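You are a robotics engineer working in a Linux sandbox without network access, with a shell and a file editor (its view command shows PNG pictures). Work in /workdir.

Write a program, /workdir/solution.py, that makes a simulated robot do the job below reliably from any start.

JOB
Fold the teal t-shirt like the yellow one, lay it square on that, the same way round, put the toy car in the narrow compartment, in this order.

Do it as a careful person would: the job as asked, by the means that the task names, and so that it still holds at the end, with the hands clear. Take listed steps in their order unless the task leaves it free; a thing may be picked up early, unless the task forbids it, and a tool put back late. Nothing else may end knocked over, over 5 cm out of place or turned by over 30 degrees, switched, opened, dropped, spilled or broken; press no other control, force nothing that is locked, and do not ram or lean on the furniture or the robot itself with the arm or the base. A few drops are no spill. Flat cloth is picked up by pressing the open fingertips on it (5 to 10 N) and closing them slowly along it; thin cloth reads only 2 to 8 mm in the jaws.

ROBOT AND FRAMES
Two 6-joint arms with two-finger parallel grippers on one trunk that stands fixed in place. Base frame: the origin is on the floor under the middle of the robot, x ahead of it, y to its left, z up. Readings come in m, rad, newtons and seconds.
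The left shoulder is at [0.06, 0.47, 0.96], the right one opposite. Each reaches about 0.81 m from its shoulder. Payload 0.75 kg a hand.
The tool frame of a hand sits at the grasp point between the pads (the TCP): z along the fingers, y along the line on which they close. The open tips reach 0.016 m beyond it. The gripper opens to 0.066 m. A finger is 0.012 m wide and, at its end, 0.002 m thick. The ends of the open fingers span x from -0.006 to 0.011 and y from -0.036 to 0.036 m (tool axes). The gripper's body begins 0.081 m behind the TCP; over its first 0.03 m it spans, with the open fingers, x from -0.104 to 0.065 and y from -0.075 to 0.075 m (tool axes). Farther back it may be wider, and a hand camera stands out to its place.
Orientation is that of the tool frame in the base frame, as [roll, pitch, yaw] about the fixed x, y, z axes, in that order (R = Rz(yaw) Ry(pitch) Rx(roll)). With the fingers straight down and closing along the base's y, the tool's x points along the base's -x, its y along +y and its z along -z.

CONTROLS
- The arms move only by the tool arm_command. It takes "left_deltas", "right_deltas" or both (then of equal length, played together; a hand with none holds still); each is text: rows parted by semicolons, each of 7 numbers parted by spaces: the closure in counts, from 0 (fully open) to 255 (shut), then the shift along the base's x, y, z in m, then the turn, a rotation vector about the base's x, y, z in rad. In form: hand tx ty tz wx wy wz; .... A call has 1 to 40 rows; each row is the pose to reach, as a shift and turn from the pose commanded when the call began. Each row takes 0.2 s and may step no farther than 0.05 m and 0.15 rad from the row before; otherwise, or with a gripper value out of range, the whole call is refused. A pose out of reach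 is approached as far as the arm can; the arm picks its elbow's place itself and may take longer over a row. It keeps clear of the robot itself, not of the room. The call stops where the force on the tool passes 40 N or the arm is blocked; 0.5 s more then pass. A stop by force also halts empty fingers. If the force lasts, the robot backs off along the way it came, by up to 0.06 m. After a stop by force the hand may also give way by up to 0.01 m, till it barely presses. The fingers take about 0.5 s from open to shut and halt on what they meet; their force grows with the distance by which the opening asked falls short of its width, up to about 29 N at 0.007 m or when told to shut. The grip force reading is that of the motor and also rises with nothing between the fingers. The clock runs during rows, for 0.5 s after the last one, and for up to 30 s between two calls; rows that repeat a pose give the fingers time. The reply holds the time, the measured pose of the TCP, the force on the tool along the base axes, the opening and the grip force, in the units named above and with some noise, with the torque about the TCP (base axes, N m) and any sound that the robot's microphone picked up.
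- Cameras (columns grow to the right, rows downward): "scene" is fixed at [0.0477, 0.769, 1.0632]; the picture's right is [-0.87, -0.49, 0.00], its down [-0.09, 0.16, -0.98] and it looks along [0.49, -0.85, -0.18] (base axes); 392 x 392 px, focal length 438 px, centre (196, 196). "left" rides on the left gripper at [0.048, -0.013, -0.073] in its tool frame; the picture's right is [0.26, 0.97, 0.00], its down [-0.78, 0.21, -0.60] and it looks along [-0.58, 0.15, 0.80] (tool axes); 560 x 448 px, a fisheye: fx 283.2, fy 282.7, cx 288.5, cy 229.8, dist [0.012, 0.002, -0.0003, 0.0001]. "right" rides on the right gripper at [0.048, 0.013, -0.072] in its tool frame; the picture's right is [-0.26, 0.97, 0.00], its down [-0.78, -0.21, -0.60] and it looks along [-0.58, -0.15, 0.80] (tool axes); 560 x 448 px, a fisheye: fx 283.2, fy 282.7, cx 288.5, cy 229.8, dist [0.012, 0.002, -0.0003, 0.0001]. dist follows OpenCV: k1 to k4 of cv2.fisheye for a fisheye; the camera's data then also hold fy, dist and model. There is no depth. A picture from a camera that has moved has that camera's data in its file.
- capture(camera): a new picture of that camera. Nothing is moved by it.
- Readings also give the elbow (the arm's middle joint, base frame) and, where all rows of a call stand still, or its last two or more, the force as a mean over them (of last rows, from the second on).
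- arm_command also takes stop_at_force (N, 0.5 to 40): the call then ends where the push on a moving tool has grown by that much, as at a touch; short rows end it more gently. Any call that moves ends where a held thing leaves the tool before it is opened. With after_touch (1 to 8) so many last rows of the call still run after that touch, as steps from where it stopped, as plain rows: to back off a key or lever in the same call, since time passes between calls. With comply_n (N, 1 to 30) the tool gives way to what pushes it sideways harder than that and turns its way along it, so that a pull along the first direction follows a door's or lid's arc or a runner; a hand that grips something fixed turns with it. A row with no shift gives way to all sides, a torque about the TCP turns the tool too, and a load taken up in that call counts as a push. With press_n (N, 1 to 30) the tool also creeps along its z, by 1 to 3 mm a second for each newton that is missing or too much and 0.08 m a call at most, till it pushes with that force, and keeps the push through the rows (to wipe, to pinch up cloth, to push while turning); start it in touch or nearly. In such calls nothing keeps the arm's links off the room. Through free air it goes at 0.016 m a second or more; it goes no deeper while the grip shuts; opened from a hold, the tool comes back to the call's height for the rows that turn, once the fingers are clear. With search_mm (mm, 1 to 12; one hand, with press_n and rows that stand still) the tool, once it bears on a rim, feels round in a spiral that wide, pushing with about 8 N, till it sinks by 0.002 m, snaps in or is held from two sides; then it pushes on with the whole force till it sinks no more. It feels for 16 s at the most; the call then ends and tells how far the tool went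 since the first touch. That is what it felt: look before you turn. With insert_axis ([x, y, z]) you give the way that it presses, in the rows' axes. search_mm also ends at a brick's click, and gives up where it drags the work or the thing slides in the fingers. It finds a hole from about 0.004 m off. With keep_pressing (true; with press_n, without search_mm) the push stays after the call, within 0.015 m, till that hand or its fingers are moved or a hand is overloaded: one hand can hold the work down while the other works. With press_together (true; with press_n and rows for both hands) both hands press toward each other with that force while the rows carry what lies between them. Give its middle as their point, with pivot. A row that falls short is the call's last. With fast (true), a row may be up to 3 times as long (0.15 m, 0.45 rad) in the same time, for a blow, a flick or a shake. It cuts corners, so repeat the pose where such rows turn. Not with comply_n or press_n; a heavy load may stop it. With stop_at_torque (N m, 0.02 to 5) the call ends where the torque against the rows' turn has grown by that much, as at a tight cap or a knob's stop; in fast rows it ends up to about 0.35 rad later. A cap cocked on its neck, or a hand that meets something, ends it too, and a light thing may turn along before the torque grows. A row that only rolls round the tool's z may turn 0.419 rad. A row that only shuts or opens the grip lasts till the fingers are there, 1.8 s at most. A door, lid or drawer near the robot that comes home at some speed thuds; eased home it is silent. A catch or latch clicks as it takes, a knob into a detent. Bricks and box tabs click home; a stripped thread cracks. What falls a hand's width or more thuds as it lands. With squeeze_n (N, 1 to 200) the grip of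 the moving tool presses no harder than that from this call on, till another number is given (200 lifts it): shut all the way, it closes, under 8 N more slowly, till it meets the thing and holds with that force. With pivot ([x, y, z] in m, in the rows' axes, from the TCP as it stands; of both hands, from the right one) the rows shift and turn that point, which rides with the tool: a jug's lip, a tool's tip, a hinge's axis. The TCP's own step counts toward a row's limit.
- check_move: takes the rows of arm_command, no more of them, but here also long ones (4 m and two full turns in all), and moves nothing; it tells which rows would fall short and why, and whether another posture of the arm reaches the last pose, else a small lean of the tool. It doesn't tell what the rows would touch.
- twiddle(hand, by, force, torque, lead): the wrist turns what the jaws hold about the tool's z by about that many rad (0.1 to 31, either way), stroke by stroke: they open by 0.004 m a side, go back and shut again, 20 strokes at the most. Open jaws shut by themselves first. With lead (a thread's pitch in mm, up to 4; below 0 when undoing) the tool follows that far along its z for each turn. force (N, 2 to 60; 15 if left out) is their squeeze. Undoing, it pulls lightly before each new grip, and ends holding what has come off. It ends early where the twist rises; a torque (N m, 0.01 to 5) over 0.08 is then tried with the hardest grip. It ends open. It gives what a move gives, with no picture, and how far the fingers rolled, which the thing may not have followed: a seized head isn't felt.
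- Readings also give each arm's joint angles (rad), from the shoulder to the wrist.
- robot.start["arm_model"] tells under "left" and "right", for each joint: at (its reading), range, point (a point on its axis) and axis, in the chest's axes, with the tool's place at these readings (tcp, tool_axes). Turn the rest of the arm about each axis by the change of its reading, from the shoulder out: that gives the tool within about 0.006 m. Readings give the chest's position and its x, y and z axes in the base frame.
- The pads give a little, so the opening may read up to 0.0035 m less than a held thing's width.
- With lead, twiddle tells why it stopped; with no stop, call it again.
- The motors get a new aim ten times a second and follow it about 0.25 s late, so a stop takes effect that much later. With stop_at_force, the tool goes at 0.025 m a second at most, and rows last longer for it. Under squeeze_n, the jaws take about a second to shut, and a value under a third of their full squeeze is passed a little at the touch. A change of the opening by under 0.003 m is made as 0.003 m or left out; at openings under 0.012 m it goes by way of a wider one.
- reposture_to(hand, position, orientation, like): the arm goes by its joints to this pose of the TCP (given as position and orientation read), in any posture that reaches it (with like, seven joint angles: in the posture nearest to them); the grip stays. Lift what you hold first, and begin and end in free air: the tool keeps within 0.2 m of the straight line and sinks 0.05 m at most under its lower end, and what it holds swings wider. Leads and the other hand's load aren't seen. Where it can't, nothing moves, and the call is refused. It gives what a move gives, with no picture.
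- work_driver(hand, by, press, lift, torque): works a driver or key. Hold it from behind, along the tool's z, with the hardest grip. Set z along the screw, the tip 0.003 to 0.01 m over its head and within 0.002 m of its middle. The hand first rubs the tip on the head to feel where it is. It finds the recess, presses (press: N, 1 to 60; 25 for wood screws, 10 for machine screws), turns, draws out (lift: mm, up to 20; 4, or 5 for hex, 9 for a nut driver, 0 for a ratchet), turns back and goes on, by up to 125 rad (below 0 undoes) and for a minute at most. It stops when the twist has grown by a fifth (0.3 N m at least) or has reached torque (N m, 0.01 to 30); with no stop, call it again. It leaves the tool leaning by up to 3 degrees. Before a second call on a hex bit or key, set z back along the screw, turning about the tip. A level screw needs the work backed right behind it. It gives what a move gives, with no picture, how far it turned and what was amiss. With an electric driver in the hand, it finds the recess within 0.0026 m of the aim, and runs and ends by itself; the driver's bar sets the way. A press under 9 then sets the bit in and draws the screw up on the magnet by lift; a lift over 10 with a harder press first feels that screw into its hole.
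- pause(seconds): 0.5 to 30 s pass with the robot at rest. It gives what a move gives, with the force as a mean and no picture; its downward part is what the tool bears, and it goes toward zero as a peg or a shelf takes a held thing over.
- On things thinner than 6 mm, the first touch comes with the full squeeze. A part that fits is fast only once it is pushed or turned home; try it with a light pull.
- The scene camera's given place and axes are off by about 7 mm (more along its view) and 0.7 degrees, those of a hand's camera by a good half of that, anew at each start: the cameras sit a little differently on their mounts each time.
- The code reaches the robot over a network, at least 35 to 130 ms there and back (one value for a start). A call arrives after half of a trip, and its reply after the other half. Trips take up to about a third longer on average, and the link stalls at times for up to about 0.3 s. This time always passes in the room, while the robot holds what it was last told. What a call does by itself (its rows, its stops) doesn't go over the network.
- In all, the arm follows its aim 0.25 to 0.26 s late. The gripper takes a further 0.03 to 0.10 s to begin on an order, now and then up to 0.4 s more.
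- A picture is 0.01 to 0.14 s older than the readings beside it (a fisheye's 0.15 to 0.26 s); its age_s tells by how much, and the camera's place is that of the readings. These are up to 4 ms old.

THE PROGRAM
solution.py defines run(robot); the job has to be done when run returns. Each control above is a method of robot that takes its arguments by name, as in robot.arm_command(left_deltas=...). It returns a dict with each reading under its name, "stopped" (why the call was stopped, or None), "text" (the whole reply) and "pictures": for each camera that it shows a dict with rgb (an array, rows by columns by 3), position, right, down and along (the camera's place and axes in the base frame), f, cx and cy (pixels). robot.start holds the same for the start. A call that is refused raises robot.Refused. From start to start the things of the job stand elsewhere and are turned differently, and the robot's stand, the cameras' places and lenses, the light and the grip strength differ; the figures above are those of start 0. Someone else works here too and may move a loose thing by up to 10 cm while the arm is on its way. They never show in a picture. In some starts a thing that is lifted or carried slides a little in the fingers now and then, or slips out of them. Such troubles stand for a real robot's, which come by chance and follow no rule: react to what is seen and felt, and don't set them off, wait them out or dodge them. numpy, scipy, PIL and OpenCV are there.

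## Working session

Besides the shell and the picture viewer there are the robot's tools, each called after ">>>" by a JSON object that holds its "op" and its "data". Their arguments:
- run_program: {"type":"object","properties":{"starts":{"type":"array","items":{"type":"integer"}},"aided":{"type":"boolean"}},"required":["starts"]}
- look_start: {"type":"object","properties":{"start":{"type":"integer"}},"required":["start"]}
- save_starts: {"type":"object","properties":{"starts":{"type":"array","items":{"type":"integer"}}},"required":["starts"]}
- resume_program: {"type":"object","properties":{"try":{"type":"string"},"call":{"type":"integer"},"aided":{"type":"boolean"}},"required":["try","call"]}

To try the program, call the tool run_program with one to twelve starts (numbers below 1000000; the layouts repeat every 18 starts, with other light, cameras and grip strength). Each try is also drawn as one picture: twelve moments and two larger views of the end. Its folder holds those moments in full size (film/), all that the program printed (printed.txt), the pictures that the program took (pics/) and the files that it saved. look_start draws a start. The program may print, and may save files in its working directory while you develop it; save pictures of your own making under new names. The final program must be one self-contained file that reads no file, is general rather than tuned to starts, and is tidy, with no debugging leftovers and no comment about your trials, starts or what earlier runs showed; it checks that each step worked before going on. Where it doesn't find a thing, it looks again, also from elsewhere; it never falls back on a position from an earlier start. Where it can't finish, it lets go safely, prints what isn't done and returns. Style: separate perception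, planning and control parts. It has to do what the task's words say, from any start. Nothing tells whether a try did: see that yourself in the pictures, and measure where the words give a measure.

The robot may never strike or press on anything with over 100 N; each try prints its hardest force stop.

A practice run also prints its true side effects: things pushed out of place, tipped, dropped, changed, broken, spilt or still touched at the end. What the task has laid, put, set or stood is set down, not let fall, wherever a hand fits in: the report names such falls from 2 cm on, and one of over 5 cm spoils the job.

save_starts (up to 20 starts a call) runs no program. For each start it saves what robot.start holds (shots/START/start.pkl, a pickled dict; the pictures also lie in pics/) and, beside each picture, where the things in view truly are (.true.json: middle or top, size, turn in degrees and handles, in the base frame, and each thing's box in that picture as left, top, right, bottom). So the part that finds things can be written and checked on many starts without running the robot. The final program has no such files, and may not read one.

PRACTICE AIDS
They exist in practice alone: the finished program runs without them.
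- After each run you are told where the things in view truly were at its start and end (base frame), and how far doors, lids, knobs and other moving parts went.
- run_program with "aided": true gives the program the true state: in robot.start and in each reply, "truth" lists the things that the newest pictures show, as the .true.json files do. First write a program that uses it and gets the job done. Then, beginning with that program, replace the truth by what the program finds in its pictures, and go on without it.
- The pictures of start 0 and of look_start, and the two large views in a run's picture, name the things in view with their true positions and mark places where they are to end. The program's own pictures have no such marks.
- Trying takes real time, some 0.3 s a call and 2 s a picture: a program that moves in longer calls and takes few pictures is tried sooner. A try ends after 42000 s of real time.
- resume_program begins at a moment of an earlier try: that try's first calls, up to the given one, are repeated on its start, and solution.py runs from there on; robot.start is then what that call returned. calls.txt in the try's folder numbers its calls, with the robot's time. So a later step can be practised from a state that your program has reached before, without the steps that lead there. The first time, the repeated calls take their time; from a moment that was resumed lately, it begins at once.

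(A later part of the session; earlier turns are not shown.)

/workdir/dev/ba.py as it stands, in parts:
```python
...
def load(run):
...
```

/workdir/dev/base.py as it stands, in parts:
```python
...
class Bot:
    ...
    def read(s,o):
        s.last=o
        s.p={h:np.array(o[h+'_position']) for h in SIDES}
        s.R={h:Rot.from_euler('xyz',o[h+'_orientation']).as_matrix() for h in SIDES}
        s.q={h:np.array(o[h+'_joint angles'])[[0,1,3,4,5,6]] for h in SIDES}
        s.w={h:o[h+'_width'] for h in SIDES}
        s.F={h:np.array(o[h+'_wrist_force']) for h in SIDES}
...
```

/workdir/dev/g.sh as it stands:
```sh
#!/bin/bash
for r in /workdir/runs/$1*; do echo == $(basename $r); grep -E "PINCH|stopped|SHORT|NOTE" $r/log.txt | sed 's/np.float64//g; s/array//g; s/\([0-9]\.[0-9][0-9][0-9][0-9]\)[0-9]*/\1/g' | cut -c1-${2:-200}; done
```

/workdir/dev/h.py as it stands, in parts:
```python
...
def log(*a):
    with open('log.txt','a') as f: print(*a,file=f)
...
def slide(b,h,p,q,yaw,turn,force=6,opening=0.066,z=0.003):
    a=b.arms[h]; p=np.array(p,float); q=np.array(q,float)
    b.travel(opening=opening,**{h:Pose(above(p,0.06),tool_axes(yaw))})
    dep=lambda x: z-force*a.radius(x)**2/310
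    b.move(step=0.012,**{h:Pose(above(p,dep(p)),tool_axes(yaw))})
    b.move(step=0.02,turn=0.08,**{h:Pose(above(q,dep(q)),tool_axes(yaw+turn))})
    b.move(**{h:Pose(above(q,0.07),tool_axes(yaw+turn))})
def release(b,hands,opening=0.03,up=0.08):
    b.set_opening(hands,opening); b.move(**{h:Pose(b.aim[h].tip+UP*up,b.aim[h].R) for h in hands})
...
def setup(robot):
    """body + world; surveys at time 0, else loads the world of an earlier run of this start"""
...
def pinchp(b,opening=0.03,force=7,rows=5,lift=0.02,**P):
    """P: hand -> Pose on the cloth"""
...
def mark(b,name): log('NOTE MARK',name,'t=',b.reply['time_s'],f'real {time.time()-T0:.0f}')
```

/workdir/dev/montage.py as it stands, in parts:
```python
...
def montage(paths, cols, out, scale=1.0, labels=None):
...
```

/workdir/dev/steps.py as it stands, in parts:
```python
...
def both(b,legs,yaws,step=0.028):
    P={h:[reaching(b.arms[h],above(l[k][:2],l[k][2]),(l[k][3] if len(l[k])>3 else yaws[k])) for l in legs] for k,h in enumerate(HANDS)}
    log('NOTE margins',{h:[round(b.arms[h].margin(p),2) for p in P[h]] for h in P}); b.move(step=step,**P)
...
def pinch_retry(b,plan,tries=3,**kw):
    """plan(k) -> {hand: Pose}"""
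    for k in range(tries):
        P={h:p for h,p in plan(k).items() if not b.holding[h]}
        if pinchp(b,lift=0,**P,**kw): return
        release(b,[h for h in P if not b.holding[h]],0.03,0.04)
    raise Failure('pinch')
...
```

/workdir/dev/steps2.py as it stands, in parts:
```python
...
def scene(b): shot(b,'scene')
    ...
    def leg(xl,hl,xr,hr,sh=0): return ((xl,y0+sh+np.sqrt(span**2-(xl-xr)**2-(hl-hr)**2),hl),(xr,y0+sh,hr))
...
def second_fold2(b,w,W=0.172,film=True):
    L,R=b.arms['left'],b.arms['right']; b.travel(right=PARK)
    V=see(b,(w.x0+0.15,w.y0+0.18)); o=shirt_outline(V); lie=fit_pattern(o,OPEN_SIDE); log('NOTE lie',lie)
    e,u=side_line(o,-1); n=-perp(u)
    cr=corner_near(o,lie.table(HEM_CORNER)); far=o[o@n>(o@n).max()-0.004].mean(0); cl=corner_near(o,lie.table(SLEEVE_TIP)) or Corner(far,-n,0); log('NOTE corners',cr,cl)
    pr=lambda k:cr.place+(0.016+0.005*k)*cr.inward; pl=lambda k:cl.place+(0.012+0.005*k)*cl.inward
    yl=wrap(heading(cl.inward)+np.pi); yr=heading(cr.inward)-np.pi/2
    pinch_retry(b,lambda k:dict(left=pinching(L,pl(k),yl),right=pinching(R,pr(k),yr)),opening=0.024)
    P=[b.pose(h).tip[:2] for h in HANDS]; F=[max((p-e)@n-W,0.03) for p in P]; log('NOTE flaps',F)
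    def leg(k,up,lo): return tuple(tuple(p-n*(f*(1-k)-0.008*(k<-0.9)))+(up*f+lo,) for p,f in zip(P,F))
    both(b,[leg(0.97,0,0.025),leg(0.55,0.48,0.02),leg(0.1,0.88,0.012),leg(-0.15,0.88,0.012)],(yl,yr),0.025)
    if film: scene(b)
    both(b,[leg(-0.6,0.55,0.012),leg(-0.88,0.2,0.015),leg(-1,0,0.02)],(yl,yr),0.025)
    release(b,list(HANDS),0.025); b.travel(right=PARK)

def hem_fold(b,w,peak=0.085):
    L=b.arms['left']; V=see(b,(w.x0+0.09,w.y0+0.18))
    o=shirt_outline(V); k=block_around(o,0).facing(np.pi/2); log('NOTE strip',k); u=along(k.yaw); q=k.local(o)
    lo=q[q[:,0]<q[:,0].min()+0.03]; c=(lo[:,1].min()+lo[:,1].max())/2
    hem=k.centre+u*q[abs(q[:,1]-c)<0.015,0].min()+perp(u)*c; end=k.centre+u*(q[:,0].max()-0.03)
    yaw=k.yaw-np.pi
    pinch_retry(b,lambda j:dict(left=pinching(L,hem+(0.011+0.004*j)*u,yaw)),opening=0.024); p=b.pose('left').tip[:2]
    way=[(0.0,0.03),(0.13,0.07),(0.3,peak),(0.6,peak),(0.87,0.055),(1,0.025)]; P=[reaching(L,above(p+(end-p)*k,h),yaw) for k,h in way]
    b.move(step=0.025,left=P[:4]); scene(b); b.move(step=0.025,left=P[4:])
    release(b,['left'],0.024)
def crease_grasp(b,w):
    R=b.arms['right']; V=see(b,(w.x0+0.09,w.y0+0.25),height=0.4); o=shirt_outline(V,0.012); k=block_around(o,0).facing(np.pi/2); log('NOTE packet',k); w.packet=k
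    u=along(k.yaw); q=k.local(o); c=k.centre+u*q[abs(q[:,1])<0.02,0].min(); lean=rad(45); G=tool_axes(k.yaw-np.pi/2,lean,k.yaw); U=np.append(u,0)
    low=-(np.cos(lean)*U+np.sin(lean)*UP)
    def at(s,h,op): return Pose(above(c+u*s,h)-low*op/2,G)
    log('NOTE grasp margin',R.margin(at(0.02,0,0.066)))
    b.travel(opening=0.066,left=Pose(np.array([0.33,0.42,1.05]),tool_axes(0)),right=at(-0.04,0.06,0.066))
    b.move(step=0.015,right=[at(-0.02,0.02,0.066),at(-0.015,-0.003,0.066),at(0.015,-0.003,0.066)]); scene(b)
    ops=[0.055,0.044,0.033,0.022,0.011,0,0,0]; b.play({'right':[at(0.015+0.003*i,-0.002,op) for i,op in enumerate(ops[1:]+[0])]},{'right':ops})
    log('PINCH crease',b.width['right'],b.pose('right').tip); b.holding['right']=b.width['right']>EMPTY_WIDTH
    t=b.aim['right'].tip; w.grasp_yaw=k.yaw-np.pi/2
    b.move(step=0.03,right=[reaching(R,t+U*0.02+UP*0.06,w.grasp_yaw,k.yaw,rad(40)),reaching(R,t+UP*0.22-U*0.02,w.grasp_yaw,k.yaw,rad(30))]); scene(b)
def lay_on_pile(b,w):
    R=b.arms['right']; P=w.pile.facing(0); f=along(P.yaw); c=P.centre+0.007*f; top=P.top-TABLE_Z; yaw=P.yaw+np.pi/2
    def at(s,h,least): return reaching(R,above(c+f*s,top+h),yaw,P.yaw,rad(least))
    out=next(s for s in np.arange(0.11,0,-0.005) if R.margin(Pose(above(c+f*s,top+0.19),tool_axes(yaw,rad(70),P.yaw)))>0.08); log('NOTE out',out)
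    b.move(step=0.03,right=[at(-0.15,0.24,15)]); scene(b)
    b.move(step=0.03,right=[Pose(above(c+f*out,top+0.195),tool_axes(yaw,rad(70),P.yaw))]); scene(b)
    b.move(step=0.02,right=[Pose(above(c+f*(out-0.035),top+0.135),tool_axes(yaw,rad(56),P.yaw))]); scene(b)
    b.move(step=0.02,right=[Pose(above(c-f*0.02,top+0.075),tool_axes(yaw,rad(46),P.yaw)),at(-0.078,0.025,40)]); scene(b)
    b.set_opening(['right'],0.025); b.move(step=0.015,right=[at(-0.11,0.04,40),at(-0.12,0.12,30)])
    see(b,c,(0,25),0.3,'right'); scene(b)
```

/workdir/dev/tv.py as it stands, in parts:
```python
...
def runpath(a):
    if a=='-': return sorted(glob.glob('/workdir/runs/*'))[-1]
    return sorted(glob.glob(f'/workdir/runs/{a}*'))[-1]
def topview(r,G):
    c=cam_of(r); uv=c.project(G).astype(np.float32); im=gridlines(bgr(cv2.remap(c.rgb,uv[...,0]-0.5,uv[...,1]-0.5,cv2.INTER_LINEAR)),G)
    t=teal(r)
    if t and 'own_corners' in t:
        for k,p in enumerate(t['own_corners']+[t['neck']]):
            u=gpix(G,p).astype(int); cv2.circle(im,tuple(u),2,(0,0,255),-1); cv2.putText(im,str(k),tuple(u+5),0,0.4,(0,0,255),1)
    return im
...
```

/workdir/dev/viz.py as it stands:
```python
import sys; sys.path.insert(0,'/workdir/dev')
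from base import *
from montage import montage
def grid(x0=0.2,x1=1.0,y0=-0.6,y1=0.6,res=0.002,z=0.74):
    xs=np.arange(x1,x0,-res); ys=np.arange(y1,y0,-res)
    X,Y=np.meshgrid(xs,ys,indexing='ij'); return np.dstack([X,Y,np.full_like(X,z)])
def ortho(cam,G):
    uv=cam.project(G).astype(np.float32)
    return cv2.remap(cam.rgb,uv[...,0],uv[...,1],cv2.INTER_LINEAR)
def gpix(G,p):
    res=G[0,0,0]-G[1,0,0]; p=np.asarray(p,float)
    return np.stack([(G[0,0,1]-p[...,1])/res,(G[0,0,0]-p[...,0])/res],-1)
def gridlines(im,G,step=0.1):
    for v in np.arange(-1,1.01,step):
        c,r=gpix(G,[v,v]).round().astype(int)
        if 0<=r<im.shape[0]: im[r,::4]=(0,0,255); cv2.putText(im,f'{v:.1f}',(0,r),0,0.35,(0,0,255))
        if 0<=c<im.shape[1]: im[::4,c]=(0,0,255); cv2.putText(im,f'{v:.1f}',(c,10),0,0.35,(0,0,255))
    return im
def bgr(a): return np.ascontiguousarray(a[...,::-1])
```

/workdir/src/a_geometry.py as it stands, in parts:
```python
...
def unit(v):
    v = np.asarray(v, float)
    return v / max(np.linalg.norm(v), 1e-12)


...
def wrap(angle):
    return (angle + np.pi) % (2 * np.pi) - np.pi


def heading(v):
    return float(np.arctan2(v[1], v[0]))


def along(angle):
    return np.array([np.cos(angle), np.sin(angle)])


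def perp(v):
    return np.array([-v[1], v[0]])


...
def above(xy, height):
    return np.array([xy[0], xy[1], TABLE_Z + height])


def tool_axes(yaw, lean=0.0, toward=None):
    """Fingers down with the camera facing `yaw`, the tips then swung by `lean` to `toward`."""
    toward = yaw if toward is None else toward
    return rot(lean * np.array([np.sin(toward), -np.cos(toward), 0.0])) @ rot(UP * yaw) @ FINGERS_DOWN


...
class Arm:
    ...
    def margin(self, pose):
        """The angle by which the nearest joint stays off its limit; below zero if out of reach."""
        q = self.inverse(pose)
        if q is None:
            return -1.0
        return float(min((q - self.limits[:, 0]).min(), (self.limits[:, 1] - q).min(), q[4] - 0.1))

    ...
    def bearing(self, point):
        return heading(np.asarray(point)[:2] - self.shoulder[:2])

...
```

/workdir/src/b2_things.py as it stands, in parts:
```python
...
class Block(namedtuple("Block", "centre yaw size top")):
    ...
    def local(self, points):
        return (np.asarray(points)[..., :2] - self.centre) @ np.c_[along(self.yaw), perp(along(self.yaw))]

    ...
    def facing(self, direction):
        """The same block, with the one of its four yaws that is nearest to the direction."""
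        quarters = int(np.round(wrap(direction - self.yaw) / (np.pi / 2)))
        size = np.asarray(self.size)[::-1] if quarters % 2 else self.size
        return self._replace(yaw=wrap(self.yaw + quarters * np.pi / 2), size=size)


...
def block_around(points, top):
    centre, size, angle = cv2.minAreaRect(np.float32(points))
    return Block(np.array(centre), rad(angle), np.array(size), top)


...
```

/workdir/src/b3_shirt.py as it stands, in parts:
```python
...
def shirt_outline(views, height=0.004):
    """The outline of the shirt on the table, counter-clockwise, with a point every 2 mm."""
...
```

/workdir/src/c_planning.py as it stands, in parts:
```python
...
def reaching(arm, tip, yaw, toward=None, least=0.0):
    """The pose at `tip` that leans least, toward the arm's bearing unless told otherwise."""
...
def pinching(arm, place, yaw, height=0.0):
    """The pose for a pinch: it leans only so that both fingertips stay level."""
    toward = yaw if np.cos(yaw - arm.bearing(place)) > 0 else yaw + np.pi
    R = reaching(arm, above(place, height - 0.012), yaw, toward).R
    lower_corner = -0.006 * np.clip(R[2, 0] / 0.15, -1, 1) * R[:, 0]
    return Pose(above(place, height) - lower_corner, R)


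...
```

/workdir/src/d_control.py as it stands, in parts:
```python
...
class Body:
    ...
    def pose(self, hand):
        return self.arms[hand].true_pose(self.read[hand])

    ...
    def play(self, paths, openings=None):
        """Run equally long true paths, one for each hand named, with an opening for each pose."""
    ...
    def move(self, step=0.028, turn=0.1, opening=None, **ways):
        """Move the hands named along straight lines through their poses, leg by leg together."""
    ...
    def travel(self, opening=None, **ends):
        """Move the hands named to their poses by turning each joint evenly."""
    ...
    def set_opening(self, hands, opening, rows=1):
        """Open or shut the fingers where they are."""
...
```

View /workdir/dev/t.png

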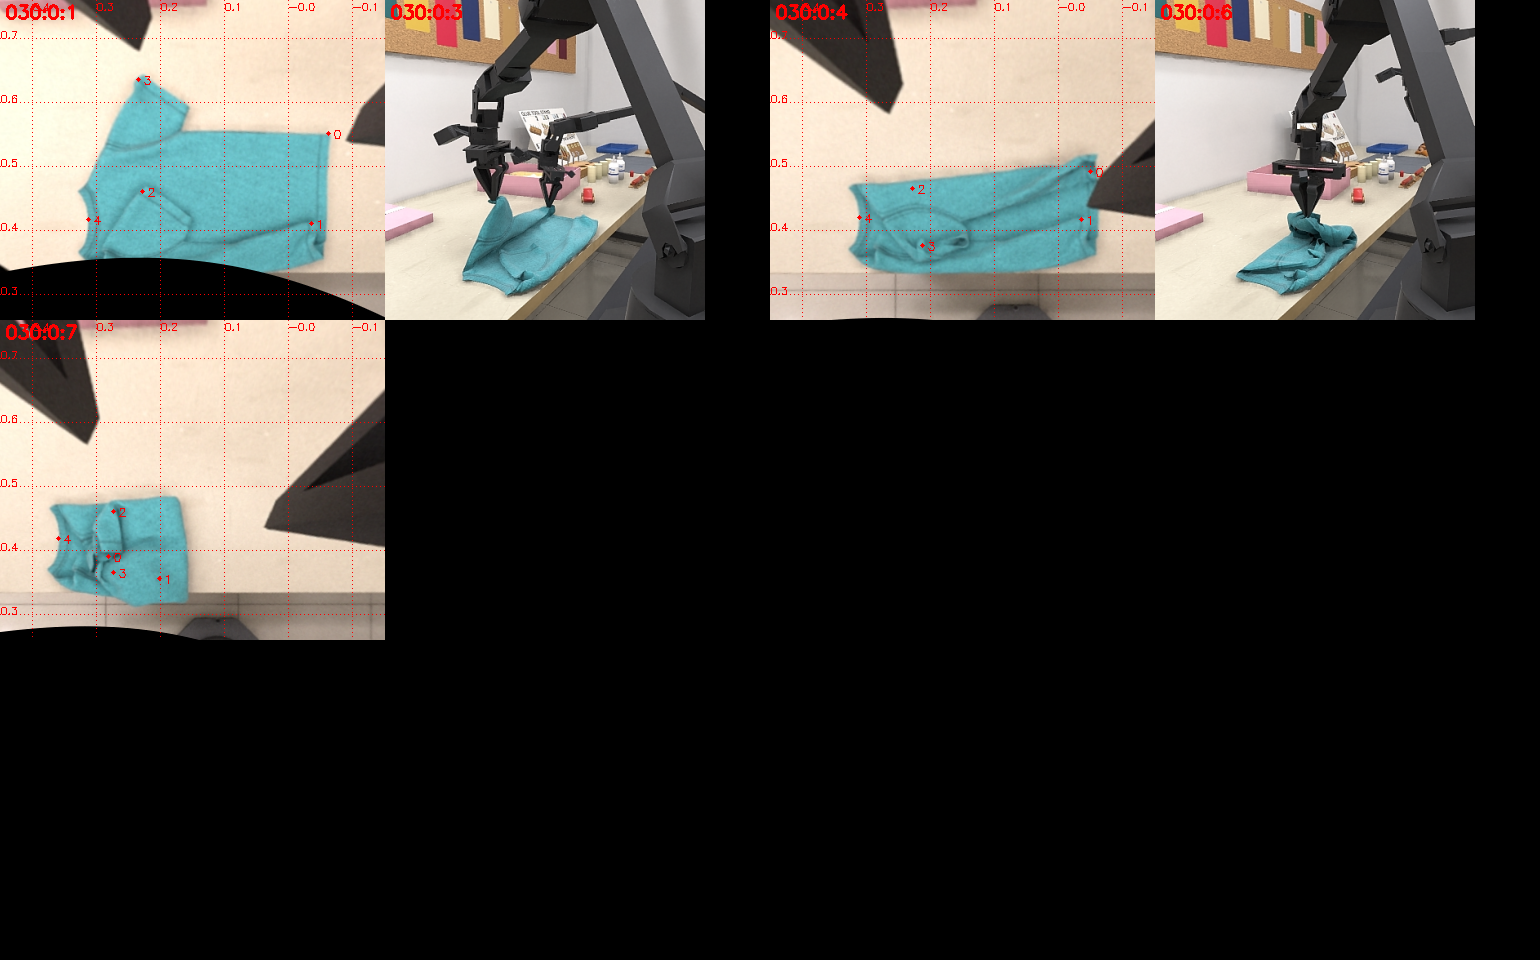

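```bash
cd /workdir && awk '$2>70 && $2<90' runs/030_start0/calls.txt | head -20 && python3 - <<'EOF'
s=open('dev/steps2.py').read()
s=s.replace("F=[max((p-e)@n-W,0.03) for p in P]","F=[max((p-e)@n-W-x,0.033) for p,x in zip(P,(0.016,0))]")
s=s.replace("way=[(0.0,0.03),(0.13,0.07),(0.3,peak),(0.6,peak),(0.87,0.055),(1,0.025)]","way=[(0.0,0.03),(0.15,0.09),(0.42,0.175),(0.58,0.175),(0.85,0.085),(1,0.025)]")
s=s.replace("end=k.centre+u*(q[:,0].max()-0.03)","end=k.centre+u*(q[:,0].max()-0.04)")
a=s.index('def crease_grasp'); b=s.index('def lay_on_pile')
s=s[:a]+'''def packet_of(b,w):
    V=see(b,(w.x0+0.09,w.y0+0.25),height=0.4); o=shirt_outline(V,0.012); k=block_around(o,0).facing(np.pi/2); log('NOTE packet',k); w.packet=k
    u=along(k.yaw); q=k.local(o); near=q[q[:,0]<q[:,0].min()+0.04]; m=(near[:,1].min()+near[:,1].max())/2
    return k,k.centre+u*q[abs(q[:,1]-m)<0.02,0].min()+perp(u)*m
def crease_grasp(b,w):
    L,R=b.arms['left'],b.arms['right']; lean=rad(45)
    for _ in range(3):
        k,c=packet_of(b,w); a=k.yaw+np.clip(wrap(R.bearing(c)-k.yaw),-rad(15),rad(15)); u=along(a); G=tool_axes(a-np.pi/2,lean,a); U=np.append(u,0)
        low=-(np.cos(lean)*U+np.sin(lean)*UP)
        def at(s,h,op,shift=0): return Pose(above(c+u*s-along(k.yaw)*shift,h)-low*op/2,G)
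        shift=next(x for x in np.arange(0,0.2,0.01) if R.margin(at(0.015,0,0.066,x))>0.04); log('NOTE shift',shift)
        if shift==0: break
        p=c+0.04*along(k.yaw); slide(b,'left',p,p-along(k.yaw)*(shift+0.02),k.yaw-np.pi,0,force=4,z=0.008)
    b.travel(opening=0.066,left=Pose(np.array([0.33,0.42,1.05]),tool_axes(0)),right=at(-0.04,0.06,0.066))
    b.move(step=0.015,right=[at(-0.02,0.02,0.066),at(-0.015,-0.001,0.066),at(0.015,-0.001,0.066)]); scene(b)
    ops=[0.055,0.044,0.033,0.022,0.011,0,0,0]; b.play({'right':[at(0.015+0.003*i,0.0,op) for i,op in enumerate(ops[1:]+[0])]},{'right':ops})
    log('PINCH crease',b.width['right'],b.pose('right').tip); b.holding['right']=b.width['right']>EMPTY_WIDTH
    t=b.aim['right'].tip; yaw=a-np.pi/2
    b.move(step=0.03,right=[reaching(R,t+U*0.02+UP*0.06,yaw,a,rad(40)),reaching(R,t+UP*0.22-U*0.02,yaw,a,rad(30))]); scene(b)
'''+s[b:]
open('dev/steps2.py','w').write(s)
EOF
cat > solution.py <<'EOF'
import sys; sys.path.insert(0,'/workdir/dev')
from steps2 import *
def run(robot):
    b,w=setup(robot); mark(b,'setup')
    second_fold2(b,w,film=False); mark(b,'fold2')
    hem_fold(b,w); mark(b,'fold3')
    crease_grasp(b,w); mark(b,'grasp')
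    lay_on_pile(b,w); mark(b,'laid')
EOF
cd dev && python3 -c "import steps2"; head -5 ../runs/030_start0/calls.txt
```

```text
34 70.9 s arm_command
35 72.9 s arm_command
36 74.4 s arm_command
37 75.6 s arm_command
38 77.7 s arm_command
39 80.5 s arm_command
40 81.5 s pause
41 81.6 s capture
42 83.7 s arm_command
43 84.7 s pause
44 84.8 s capture
45 87.7 s arm_command
46 88.8 s arm_command
1 1.0 s reposture_to
2 2.3 s reposture_to
3 3.8 s arm_command
4 4.8 s pause
5 4.8 s capture
```

>>> {"op": "resume_program", "data": {"try": "030_start0", "call": 38, "aided": true}}

```text
start 0: the program ran to its end; ended at 185 s after 71 calls; force stops 1, the hardest at 41 N; side effects: none; picture: runs/031_start0/film.png
truly, at the start (base frame, m): teal t-shirt middle [0.573, 0.34, 0.762], its own corners (two of the hem, then the upper outer ends) [[0.488, 0.322, 0.742], [0.578, 0.256, 0.741], [0.635, 0.278, 0.741], [0.464, 0.392, 0.741]], the middle of its top edge [0.634, 0.346, 0.742], 26% lying open; toy car middle [0.475, -0.253, 0.759], turned 115.0 degrees
truly, at the end (base frame, m): teal t-shirt middle [0.734, -0.31, 0.807], its own corners (two of the hem, then the upper outer ends) [[0.84, -0.282, 0.788], [0.797, -0.338, 0.786], [0.744, -0.267, 0.814], [0.725, -0.324, 0.79]], the middle of its top edge [0.825, -0.297, 0.796], 23% lying open; toy car middle [0.475, -0.253, 0.759], turned 115.0 degrees; narrow compartment top [0.601, -0.318, 0.77], turned -82.0 degrees; pink gift box middle [0.721, -0.301, 0.774], turned -82.0 degrees; folded yellow t-shirt middle [0.754, -0.296, 0.774], turned -82.0 degrees; folded white t-shirt middle [0.754, -0.293, 0.754], turned -82.0 degrees; spare roller sleeve middle [0.563, -0.495, 0.77],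 turned 90.0 degrees; small glue bottle middle [0.485, -0.52, 0.793], turned -90.0 degrees; spare roller sleeve middle [0.563, -0.558, 0.77], turned 90.0 degrees; small glue bottle middle [0.485, -0.592, 0.793], turned -70.0 degrees; round paste brush middle [0.396, -0.554, 0.757], turned 0.0 degrees; spare roller sleeve middle [0.563, -0.621, 0.77], turned 90.0 degrees; spare roller sleeve middle [0.563, -0.684, 0.77], turned 90.0 degrees; red nozzle cap middle [0.455, -0.66, 0.751], turned 90.0 degrees
```

```bash
cd /workdir; dev/g.sh 031; grep "shot" runs/031_start0/log.txt | cut -c1-170; python3 - <<'EOF'
import pickle
print([(i,r['side']) for i,r in enumerate(pickle.load(open('runs/031_start0/log.pkl','rb')))])
EOF
```

```text
== 031_start0
NOTE world Table(near=(0.3345), far=(1.0124), left=(0.4715)) -0.05
NOTE MARK setup t= 77.7 real 239
NOTE lie Lie(origin=([ 0.4158, -0.0516]), angle=(0.0240), fit=0.9843)
NOTE edge -1 [ 8  4  0 -1 -4  0  5  0 -3 -1 -4 -3 -2 -2 -1  0  1  2  3  6]
NOTE corners Corner(place=([ 0.5493, -0.0613]), inward=([-0.7084,  0.7058]), sharpness=(1.5090)) Corner(place=([0.6395, 0.2312]), inward=([-0.9316, -0.3634]), sharpness=(1.6230))
PINCH left [0.6335 0.2289 0.7422] at [0.6314 0.2268 0.7419] 0.004 7.6
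PINCH right [ 0.542  -0.046   0.7421] at [ 0.54   -0.0407  0.7462] 0.0025 5.8
NOTE flaps [(0.1129), 0.033]
NOTE margins {'left': [0.16, 0.26, 0.5, 0.59], 'right': [0.17, 0.18, 0.17, 0.16]}
NOTE margins {'left': [0.67, 0.67, 0.64], 'right': [0.17, 0.15, 0.18]}
NOTE MARK fold2 t= 103.3 real 348
NOTE strip Block(centre=([0.4177, 0.1283]), yaw=(1.6734), size=([0.3959, 0.1747]), top=0)
PINCH left [ 0.4428 -0.0577  0.743 ] at [ 0.4449 -0.0562  0.7442] 0.0046 3.7
NOTE MARK fold3 t= 132.1 real 502
NOTE packet Block(centre=([0.4092, 0.2347]), yaw=(1.6539), size=([0.1906, 0.1846]), top=0)
NOTE shift 0.03
NOTE packet Block(centre=([0.4142, 0.1854]), yaw=(1.6586), size=([0.1923, 0.182 ]), top=0)
NOTE shift 0.0
  t=157.8 (578s) right tip=[0.4306 0.1084 0.7672] e=[  1.  -19.5   4.9] eR=[ 0.5  0.1 -1.1] w=0.0644 gf=0.0 F=[13.1, 15.5, -3.3] stopped in row 7 (right hand): the force on the tool passed its limit a
PINCH crease 0.0078 [0.4315 0.1276 0.7564]
NOTE MARK grasp t= 163.4 real 641
NOTE out 0.0799
  t=170.8 (762s) right tip=[ 0.8263 -0.2842  0.984 ] e=[-8.3  0.1  6.9] eR=[-1.1  5.2  0.9] w=0.0068 gf=11.1 F=[-9.2, -3.2, 0.7]  SHORT s far as the arm can: row 10 (row 10: the arm is stretched; shor
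NOTE MARK laid t= 185.2 real 844
  shot 0 left truth [[0.552, -0.063, 0.742], [0.41, -0.036, 0.749], [0.461, 0.228, 0.752], [0.636, 0.234, 0.75]] [0.417, 0.312, 0.742] 0.74 0.773
  shot 1 left truth [[0.552, -0.063, 0.742], [0.41, -0.036, 0.749], [0.461, 0.228, 0.752], [0.636, 0.234, 0.75]] [0.417, 0.312, 0.742] 0.74 0.773
  shot 2 left truth [[0.494, -0.063, 0.748], [0.417, -0.038, 0.75], [0.461, 0.221, 0.753], [0.406, 0.213, 0.777]] [0.421, 0.31, 0.742] 0.52 0.777
  shot 3 left truth [[0.494, -0.063, 0.748], [0.417, -0.038, 0.75], [0.461, 0.221, 0.753], [0.406, 0.213, 0.777]] [0.421, 0.31, 0.742] 0.52 0.777
  shot 4 scene truth [[0.422, 0.101, 0.872], [0.397, 0.133, 0.901], [0.462, 0.218, 0.752], [0.407, 0.21, 0.777]] [0.419, 0.307, 0.742] 0.27 0.917
  shot 5 left truth [[0.41, 0.259, 0.788], [0.368, 0.291, 0.777], [0.462, 0.23, 0.751], [0.402, 0.232, 0.761]] [0.419, 0.317, 0.742] 0.25 0.803
  shot 6 left truth [[0.41, 0.259, 0.788], [0.368, 0.291, 0.777], [0.462, 0.23, 0.751], [0.402, 0.232, 0.761]] [0.419, 0.317, 0.742] 0.25 0.803
  shot 7 left truth [[0.416, 0.212, 0.789], [0.376, 0.242, 0.777], [0.468, 0.181, 0.751], [0.407, 0.181, 0.761]] [0.425, 0.268, 0.742] 0.26 0.803
  shot 8 left truth [[0.416, 0.212, 0.789], [0.376, 0.242, 0.777], [0.468, 0.181, 0.751], [0.407, 0.181, 0.761]] [0.425, 0.268, 0.742] 0.26 0.803
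  shot 9 scene truth [[0.416, 0.213, 0.789], [0.376, 0.243, 0.776], [0.467, 0.181, 0.751], [0.407, 0.182, 0.761]] [0.425, 0.268, 0.742] 0.25 0.803
  shot 10 scene truth [[0.457, 0.157, 0.789], [0.37, 0.099, 0.793], [0.443, 0.099, 0.889], [0.402, 0.143, 0.919]] [0.421, 0.152, 0.807] 0.13 0.99
  shot 11 scene truth [[0.597, -0.315, 0.841], [0.669, -0.376, 0.859], [0.627, -0.289, 0.953], [0.597, -0.349, 0.973]] [0.612, -0.328, 0.867] 0.12 1.057
  shot 12 scene truth [[0.861, -0.291, 0.793], [0.814, -0.341, 0.79], [0.857, -0.257, 0.907], [0.824, -0.302, 0.918]] [0.876, -0.297, 0.83] 0.11 0.993
  shot 13 scene truth [[0.858, -0.292, 0.769], [0.812, -0.339, 0.786], [0.834, -0.258, 0.855], [0.79, -0.306, 0.861]] [0.87, -0.299, 0.805] 0.14 0.94
  shot 14 scene truth [[0.84, -0.282, 0.79], [0.797, -0.338, 0.786], [0.743, -0.267, 0.814], [0.725, -0.325, 0.79]] [0.823, -0.297, 0.799] 0.22 0.847
  shot 15 right truth [[0.84, -0.282, 0.788], [0.797, -0.338, 0.786], [0.744, -0.267, 0.814], [0.725, -0.324, 0.79]] [0.825, -0.297, 0.796] 0.23 0.834
  shot 16 right truth [[0.84, -0.282, 0.788], [0.797, -0.338, 0.786], [0.744, -0.267, 0.814], [0.725, -0.324, 0.79]] [0.825, -0.297, 0.796] 0.23 0.834
  shot 17 scene truth [[0.84, -0.282, 0.788], [0.797, -0.338, 0.786], [0.744, -0.267, 0.814], [0.725, -0.324, 0.79]] [0.825, -0.297, 0.796] 0.23 0.834
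[(0, 'left'), (1, 'left'), (2, 'left'), (3, 'left'), (4, 'scene'), (5, 'left'), (6, 'left'), (7, 'left'), (8, 'left'), (9, 'scene'), (10, 'scene'), (11, 'scene'), (12, 'scene'), (13, 'scene'), (14, 'scene'), (15, 'right'), (16, 'right'), (17, 'scene')]
```

```bash
cd /workdir && cat > dev/crop.py <<'EOF'
"""python3 dev/crop.py RUN spec... ; spec: id:t[cx,cy,half,z] top view, id:c[x0,y0,size] crop of raw"""
from tv import *
L=pickle.load(open(runpath(sys.argv[1])+'/log.pkl','rb')); ims=[]; lab=[]; N=int(os.environ.get('N',385))
for s in sys.argv[3:]:
    i,k=s.split(':'); r=L[int(i)]; a=eval(k[1:])
    if k[0]=='t': im=topview(r,grid(a[0]-a[2],a[0]+a[2],a[1]-a[2],a[1]+a[2],2*a[2]/N,a[3]))
    else: im=cv2.resize(bgr(r['pic']['rgb'])[a[1]:a[1]+a[2],a[0]:a[0]+a[2]],(N,N),interpolation=cv2.INTER_CUBIC)
    ims.append(im[:N,:N]); lab.append(i)
montage(ims,int(sys.argv[2]),'/workdir/dev/t.png',1,lab)
EOF
python3 dev/crop.py 031 4 "2:t[.43,.13,.22,.75]" "4:c[60,130,220]" "5:t[.42,.22,.15,.76]" "9:c[80,170,180]" "10:c[90,100,200]" "11:c[110,80,180]" "12:c[80,100,160]" "13:c[80,100,160]" "14:c[100,130,140]" "17:c[100,130,140]" "15:t[.74,-.3,.18,.8]" "16:t[.74,-.3,.18,.8]"
```

```text
(no output)
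```

View /workdir/dev/t.png

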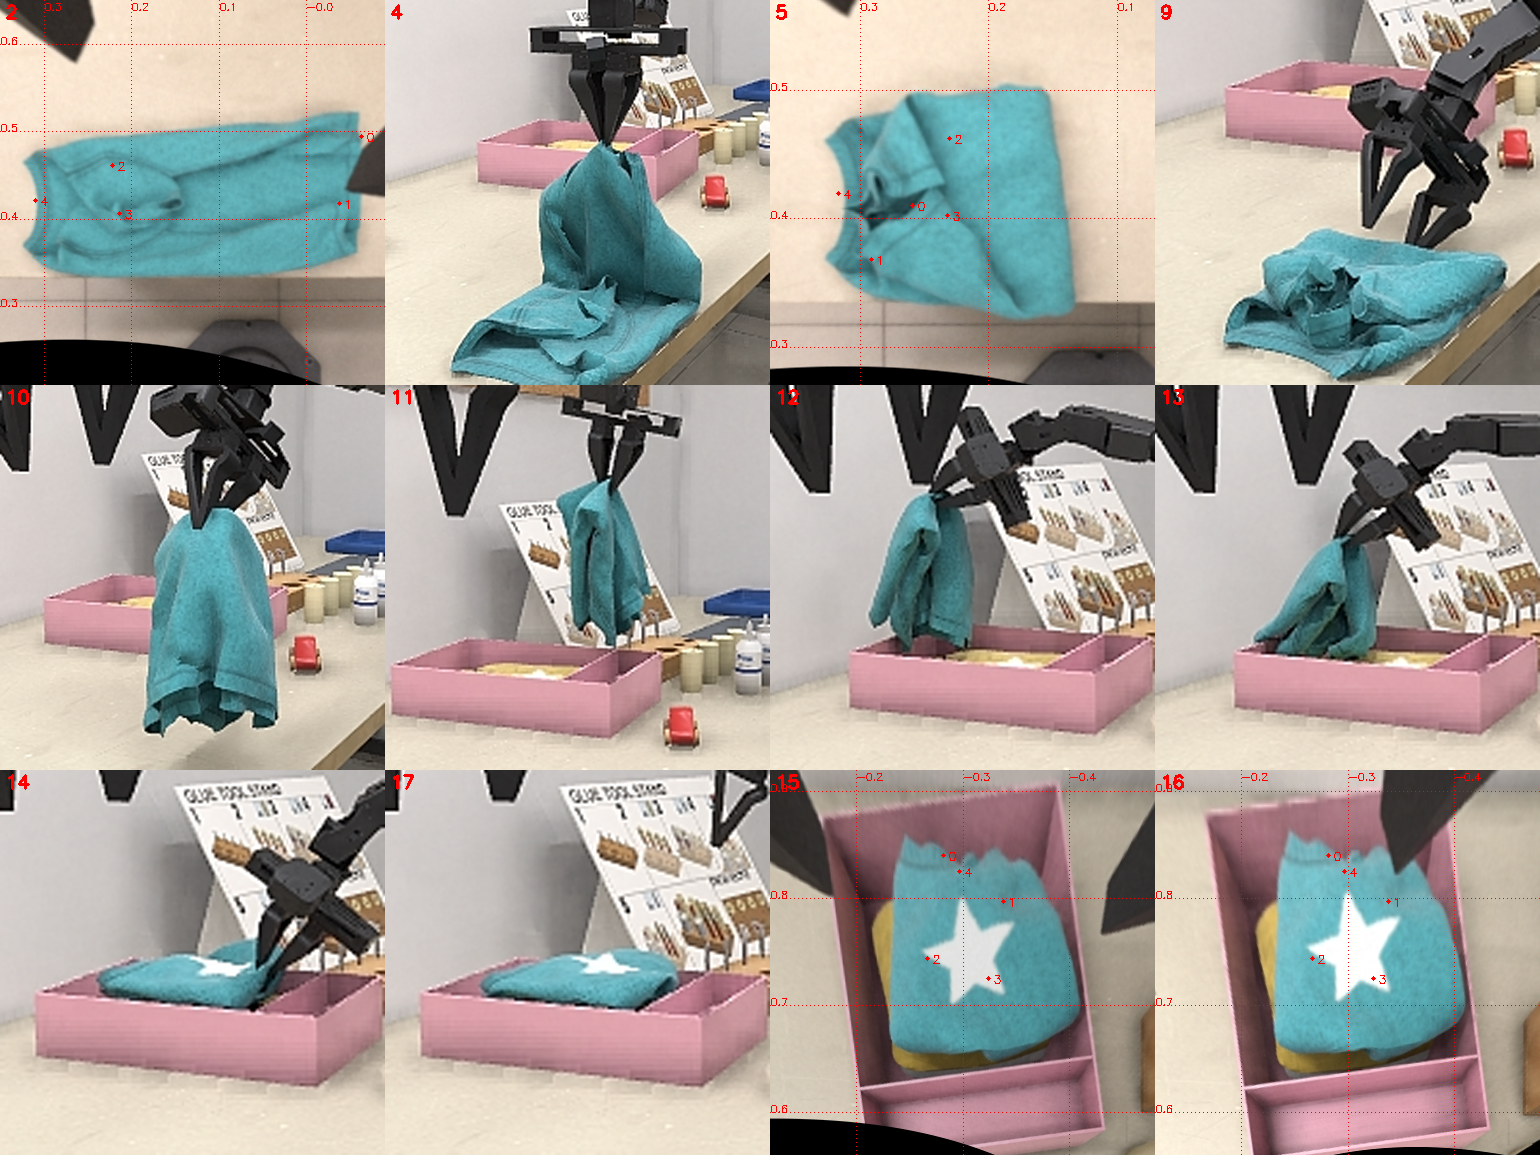

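```bash
cd /workdir && python3 - <<'EOF'
s=open('dev/steps2.py').read()
s=s.replace("zip(P,(0.016,0))","zip(P,(0.008,0))")
a=s.index("    def leg(k,up,lo)"); b=s.index("    release(b,list(HANDS),0.025); b.travel(right=PARK)\n\ndef hem_fold")
s=s[:a]+'''    f=F[0]; K=[(0.97,0.025,0.015),(0.55,0.48*f+0.02,0.028),(0.1,0.85*f+0.005,0.036),(-0.2,0.7*f,0.036),(-0.55,0.42*f+0.005,0.03),(-0.85,0.027,0.022),(-1.02,0.02,0.016)]
    both(b,[tuple(tuple(p-n*f*(1-k))+(h,) for p,f,h in zip(P,F,H)) for k,*H in K],(yl,yr),0.025)
'''+s[b:]
s+='''
def collar_fold(b,w,var=1,peak=0.115):
    L=b.arms['left']; V=see(b,(w.x0+0.09,w.y0+0.18))
    o=shirt_outline(V); k=block_around(o,0).facing(np.pi/2); log('NOTE strip',k); u=along(k.yaw); q=k.local(o)
    def end(sign):
        e=q[sign*q[:,0]>(sign*q[:,0]).max()-0.03]; c=(e[:,1].min()+e[:,1].max())/2
        return k.centre+u*sign*(sign*q[abs(q[:,1]-c)<0.012,0]).max()+perp(u)*c
    n,hem=end(1),end(-1); u=unit(n-hem); log('NOTE ends',n,hem)
    ins=(0.009,0.017)[var]; yaw=heading(u)-(np.pi,np.pi/2)[var]
    pinch_retry(b,lambda j:dict(left=pinching(L,n-(ins+0.004*j)*u,yaw)),opening=0.024); p=b.pose('left').tip[:2]
    e=hem+ins*u; way=[(0.0,0.03),(0.13,0.075),(0.35,peak-0.015),(0.55,peak),(0.72,peak-0.005),(0.9,0.05),(1,0.027)]; P=[reaching(L,above(p+(e-p)*k,h),yaw) for k,h in way]
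    b.move(step=0.025,left=P[:4]); scene(b); b.move(step=0.025,left=P[4:])
    release(b,['left'],0.024)
def middle_grasp(b,w,back=0.07,opening=0.05):
    L,R=b.arms['left'],b.arms['right']
    for _ in range(3):
        V=see(b,(w.x0+0.09,w.y0+0.08),(-25,),height=0.4); o=shirt_outline(V,0.012); k=block_around(o,0).facing(-np.pi/2); log('NOTE packet',k); w.packet=k
        u=along(k.yaw); c=k.centre-u*(k.size[0]/2-back); yaw=k.yaw+np.pi/2
        shift=next(x for x in np.arange(0,0.2,0.01) if R.margin(Pose(above(c+u*x,0),tool_axes(yaw,rad(10))))>0.12); log('NOTE shift',shift)
        if shift==0: break
        p=k.centre; slide(b,'left',p,p+u*(shift+0.01),k.yaw,0,force=4,z=0.008)
    b.travel(left=Pose(np.array([0.33,0.42,1.05]),tool_axes(0)))
    pinchp(b,opening=opening,lift=0,right=pinching(R,c,yaw,0.005)); scene(b)
    G=b.aim['right']; w.lean=np.arccos(-G.R[2,2]); w.back=back
    b.move(step=0.02,right=[Pose(G.tip+UP*0.05,G.R),reaching(R,G.tip+UP*0.2,yaw)]); scene(b)
def lay_middle(b,w):
    R=b.arms['right']; P=w.pile.facing(0); f=along(P.yaw); c=P.centre+0.005*f; top=P.top-TABLE_Z; yaw=P.yaw+np.pi/2; end=w.back-w.packet.size[0]/2
    def at(s,h,least=0): return reaching(R,above(c+f*s,top+h),yaw,P.yaw,rad(least))
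    out=next(s for s in np.arange(0.1,-0.1,-0.005) if R.margin(Pose(above(c+f*s,top+0.14),tool_axes(yaw,rad(66),P.yaw)))>0.13); log('NOTE out',out)
    b.move(step=0.03,right=[at(-0.13,0.17,15),Pose(above(c+f*out,top+0.145),tool_axes(yaw,rad(66),P.yaw))]); scene(b)
    b.move(step=0.02,right=[Pose(above(c+f*(end+0.03),top+0.08),tool_axes(yaw,rad(52),P.yaw))]); scene(b)
    b.move(step=0.02,right=[at(end-0.012,0.045),at(end,0.02)]); scene(b)
    G=b.aim['right']; b.set_opening(['right'],0.04,2); b.move(step=0.015,right=[Pose(G.tip+UP*0.03-G.R[:,2]*0.02,G.R),at(end-0.04,0.12,30)])
    see(b,c+0.05*f,(0,),0.3,'right'); scene(b)
'''
open('dev/steps2.py','w').write(s)
EOF
cat > solution.py <<'EOF'
import sys; sys.path.insert(0,'/workdir/dev')
from steps2 import *
def run(robot):
    b,w=setup(robot); mark(b,'setup')
    second_fold2(b,w,film=False); mark(b,'fold2')
    collar_fold(b,w); mark(b,'fold3')
    middle_grasp(b,w); mark(b,'grasp')
    lay_middle(b,w); mark(b,'laid')
EOF
cd dev && python3 -c "import steps2"; sed -n '/def second_fold2/,/def hem_fold/p' steps2.py
```

```text
def second_fold2(b,w,W=0.172,film=True):
    L,R=b.arms['left'],b.arms['right']; b.travel(right=PARK)
    V=see(b,(w.x0+0.15,w.y0+0.18)); o=shirt_outline(V); lie=fit_pattern(o,OPEN_SIDE); log('NOTE lie',lie)
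    e,u=side_line(o,-1); n=-perp(u)
    cr=corner_near(o,lie.table(HEM_CORNER)); far=o[o@n>(o@n).max()-0.004].mean(0); cl=corner_near(o,lie.table(SLEEVE_TIP)) or Corner(far,-n,0); log('NOTE corners',cr,cl)
    pr=lambda k:cr.place+(0.016+0.005*k)*cr.inward; pl=lambda k:cl.place+(0.012+0.005*k)*cl.inward
    yl=wrap(heading(cl.inward)+np.pi); yr=heading(cr.inward)-np.pi/2
    pinch_retry(b,lambda k:dict(left=pinching(L,pl(k),yl),right=pinching(R,pr(k),yr)),opening=0.024)
    P=[b.pose(h).tip[:2] for h in HANDS]; F=[max((p-e)@n-W-x,0.033) for p,x in zip(P,(0.008,0))]; log('NOTE flaps',F)
    f=F[0]; K=[(0.97,0.025,0.015),(0.55,0.48*f+0.02,0.028),(0.1,0.85*f+0.005,0.036),(-0.2,0.7*f,0.036),(-0.55,0.42*f+0.005,0.03),(-0.85,0.027,0.022),(-1.02,0.02,0.016)]
    both(b,[tuple(tuple(p-n*f*(1-k))+(h,) for p,f,h in zip(P,F,H)) for k,*H in K],(yl,yr),0.025)
    release(b,list(HANDS),0.025); b.travel(right=PARK)

def hem_fold(b,w,peak=0.085):
```

>>> {"op": "resume_program", "data": {"try": "030_start0", "call": 38, "aided": true}}

```text
start 0: the program crashed; ended at 131 s after 39 calls; force stops 0; side effects: none; picture: runs/032_start0/film.png
truly, at the start (base frame, m): teal t-shirt middle [0.573, 0.34, 0.762], its own corners (two of the hem, then the upper outer ends) [[0.488, 0.322, 0.742], [0.578, 0.256, 0.741], [0.635, 0.278, 0.741], [0.464, 0.392, 0.741]], the middle of its top edge [0.634, 0.346, 0.742], 26% lying open; toy car middle [0.475, -0.253, 0.759], turned 115.0 degrees
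truly, at the end (base frame, m): teal t-shirt middle [0.412, 0.138, 0.748], its own corners (two of the hem, then the upper outer ends) [[0.477, -0.04, 0.748], [0.414, -0.03, 0.75], [0.439, 0.217, 0.759], [0.348, 0.201, 0.775]], the middle of its top edge [0.413, 0.309, 0.744], 49% lying open; toy car middle [0.475, -0.253, 0.759], turned 115.0 degrees; narrow compartment top [0.601, -0.318, 0.77], turned -82.0 degrees; small glue bottle middle [0.485, -0.52, 0.793], turned -90.0 degrees; round paste brush middle [0.396, -0.554, 0.757], turned 0.0 degrees; spare roller sleeve middle [0.563, -0.495, 0.77], turned 90.0 degrees; pink gift box middle [0.721, -0.301, 0.774], turned -82.0 degrees
Traceback (most recent call last):
  File "solution.py", line 6, in run
    collar_fold(b,w); mark(b,'fold3')
    ~~~~~~~~~~~^^^^^
  File "/workdir/dev/steps2.py", line 86, in collar_fold
    pinch_retry(b,lambda j:dict(left=pinching(L,n-(ins+0.004*j)*u,yaw)),opening=0.024); p=b.pose('left').tip[:2]
    ~~~~~~~~~~~^^^^^^^^^^^^^^^^^^^^^^^^^^^^^^^^^^^^^^^^^^^^^^^^^^^^^^^^^^^^^^^^^^^^^^^
  File "/workdir/dev/steps.py", line 57, in pinch_retry
    raise Failure('pinch')
h.Failure: pinch
```

```bash
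cd /workdir; dev/g.sh 032; grep "shot" runs/032_start0/log.txt | cut -c1-170
```

```text
== 032_start0
NOTE world Table(near=(0.3345), far=(1.0124), left=(0.4715)) -0.05
NOTE MARK setup t= 77.7 real 4
NOTE lie Lie(origin=([ 0.4158, -0.0517]), angle=(0.0244), fit=0.9765)
NOTE edge -1 [ 6  4  0 -1 -4  0  5  1 -3 -3 -4 -3 -2 -3 -2  0  2  2  3  6]
NOTE corners Corner(place=([ 0.5476, -0.0629]), inward=([-0.6554,  0.7553]), sharpness=(1.5115)) Corner(place=([0.6406, 0.2274]), inward=([-0.9739, -0.2269]), sharpness=(1.6039))
PINCH left [0.6345 0.226  0.7419] at [0.6315 0.2243 0.7413] 0.0036 8.1
PINCH right [ 0.5414 -0.0472  0.7421] at [ 0.5392 -0.0415  0.7462] 0.0017 28.9
NOTE flaps [(0.1210), 0.033]
NOTE margins {'left': [0.16, 0.27, 0.52, 0.59, 0.65, 0.66, 0.68], 'right': [0.16, 0.17, 0.17, 0.17, 0.17, 0.16, 0.17]}
NOTE MARK fold2 t= 102.0 real 102
NOTE strip Block(centre=([0.4087, 0.1263]), yaw=(1.6868), size=([0.3975, 0.1624]), top=0)
NOTE ends [0.4008 0.3104] [ 0.4371 -0.0653]
PINCH left [0.4025 0.2935 0.74  ] at [0.4032 0.2913 0.7406] 0.0 22.6
PINCH left [0.4029 0.2895 0.74  ] at [0.4052 0.2905 0.741 ] 0.0 22.9
PINCH left [0.4032 0.2855 0.74  ] at [0.4058 0.2842 0.742 ] 0.0 22.6
  shot 0 left truth [[0.552, -0.063, 0.742], [0.41, -0.036, 0.749], [0.461, 0.228, 0.752], [0.636, 0.234, 0.75]] [0.417, 0.312, 0.742] 0.74 0.773
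  shot 1 left truth [[0.552, -0.063, 0.742], [0.41, -0.036, 0.749], [0.461, 0.228, 0.752], [0.636, 0.234, 0.75]] [0.417, 0.312, 0.742] 0.74 0.773
  shot 2 left truth [[0.478, -0.048, 0.748], [0.416, -0.039, 0.75], [0.436, 0.213, 0.76], [0.374, 0.209, 0.779]] [0.415, 0.309, 0.742] 0.5 0.782
  shot 3 left truth [[0.478, -0.048, 0.748], [0.416, -0.039, 0.75], [0.436, 0.213, 0.76], [0.374, 0.209, 0.779]] [0.415, 0.309, 0.742] 0.5 0.782
```

```bash
cd /workdir && python3 dev/crop.py 032 3 "0:t[.48,.13,.22,.745]" "2:t[.43,.13,.22,.75]" "3:t[.43,.13,.22,.75]"; python3 - <<'EOF'
import cv2,glob,numpy as np
a=cv2.imread('dev/t.png'); fs=sorted(glob.glob('runs/032_start0/film/*.png')); print(fs)
ims=[cv2.resize(cv2.imread(f)[150:392,30:272],(385,385),interpolation=cv2.INTER_CUBIC) for f in (fs[-6],fs[-4],fs[-2])]
cv2.imwrite('dev/t.png',np.vstack([a[:385,:1155],np.hstack(ims)]))
EOF
grep "t=" runs/032_start0/log.txt | sed -n 14,32p | cut -c1-150
```

```text
['runs/032_start0/film/00_76s.png', 'runs/032_start0/film/01_81s.png', 'runs/032_start0/film/02_88s.png', 'runs/032_start0/film/03_94s.png', 'runs/032_start0/film/04_100s.png', 'runs/032_start0/film/05_105s.png', 'runs/032_start0/film/06_105s.png', 'runs/032_start0/film/07_111s.png', 'runs/032_start0/film/08_117s.png', 'runs/032_start0/film/09_124s.png', 'runs/032_start0/film/10_131s.png', 'runs/032_start0/film/11_131s.png']
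  t=93.6 (48s) right tip=[ 0.5392 -0.0415  0.7462] e=[0.3 5.3 6.5] eR=[ 0.9 -0.7 -0.1] w=0.0017 gf=28.9 F=[5.4, 5.5, 12.7]  
  t=97.6 (80s) left tip=[0.3867 0.2114 0.7563] e=[-0.6  0.1 -3.7] eR=[0.  0.5 0.3] w=0.0034 gf=7.5 F=[11.7, -8.3, -6.7]  
  t=97.6 (80s) right tip=[ 0.4698 -0.0465  0.7493] e=[-2.8 -1.4 -6.7] eR=[-0.4  0.8 -0.4] w=0.0017 gf=28.9 F=[21.1, 19.4, -5.4]  
  t=98.5 (88s) left tip=[0.3852 0.2116 0.756 ] e=[-2.1  0.2 -4. ] eR=[0.2 0.4 0.2] w=0.0255 gf=0.0 F=[11.4, -8.7, 0.0]  
  t=98.5 (88s) right tip=[ 0.4695 -0.0463  0.7494] e=[-3.1 -1.2 -6.6] eR=[-0.3  0.7 -0.4] w=0.0247 gf=0.0 F=[15.3, 13.6, -5.5]  
  t=99.7 (95s) left tip=[0.3856 0.2102 0.835 ] e=[-1.7 -1.2 -5. ] eR=[0.3 0.3 0.5] w=0.0255 gf=0.1 F=[-1.5, 1.7, -7.8]  
  t=99.7 (95s) right tip=[ 0.4709 -0.0443  0.8283] e=[-1.7  0.8 -7.7] eR=[-0.2  0.6 -0.4] w=0.0247 gf=0.0 F=[0.3, -0.1, -7.4]  
  t=102.0 (102s) right tip=[ 0.3016 -0.2491  0.9964] e=[ 1.6  0.9 -3.5] eR=[-0.1  0.5 -0.1] w=0.0247 gf=0.1 F=[7.8, 8.1, 1.8]  
NOTE MARK fold2 t= 102.0 real 102
  t=104.2 (104s) left tip=[0.3658 0.1064 1.0977] e=[-0.3 -0.9 -3.4] eR=[ 0.1  0.1 -0.1] w=0.0655 gf=0.0 F=[-15.4, 18.2, -14.7]  
  t=107.2 (108s) left tip=[0.3652 0.1472 1.0964] e=[ 1.3 -0.8 -4.7] eR=[0.4 0.2 0. ] w=0.0655 gf=0.0 F=[15.3, -16.8, 11.5]  
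  t=110.8 (111s) left tip=[0.4023 0.2936 0.8122] e=[-0.2  0.  -2.8] eR=[0.2 0.3 0.1] w=0.0241 gf=0.0 F=[12.5, -7.2, -3.2]  
  t=111.9 (112s) left tip=[0.4022 0.2943 0.7648] e=[-0.2  0.9 -0.2] eR=[-0.1  0.   0.1] w=0.0241 gf=0.0 F=[3.3, -2.9, 4.7]  
  t=113.1 (116s) left tip=[0.4023 0.2928 0.7408] e=[-0.4  0.2  1.9] eR=[-0.3  0.1  0.2] w=0.0241 gf=0.2 F=[-3.9, 4.0, 10.9]  
  t=115.0 (131s) left tip=[0.4032 0.2913 0.7406] e=[ 0.4 -1.3  1.7] eR=[-0.3 -0.2  0.2] w=0.0 gf=22.6 F=[-8.3, 4.9, 10.5]  
  t=116.0 (138s) left tip=[0.403  0.291  0.7406] e=[ 0.2 -1.6  1.7] eR=[-0.3 -0.2  0.2] w=0.0291 gf=0.1 F=[-3.9, 2.8, 10.3]  
  t=116.9 (145s) left tip=[0.4014 0.2924 0.7748] e=[-1.3 -0.3 -4.1] eR=[0.2 0.4 0.4] w=0.03 gf=0.0 F=[-1.7, 2.3, -7.9]  
  t=117.6 (146s) left tip=[0.4023 0.2897 0.8106] e=[-0.6  0.2 -4.5] eR=[-0.   0.1  0.5] w=0.0239 gf=0.0 F=[-2.0, 1.6, -7.0]  
  t=118.8 (148s) left tip=[0.4018 0.2889 0.7655] e=[-1.1 -0.6  0.5] eR=[-0.1 -0.1  0.2] w=0.0239 gf=0.0 F=[3.5, -1.2, 5.4]  
```

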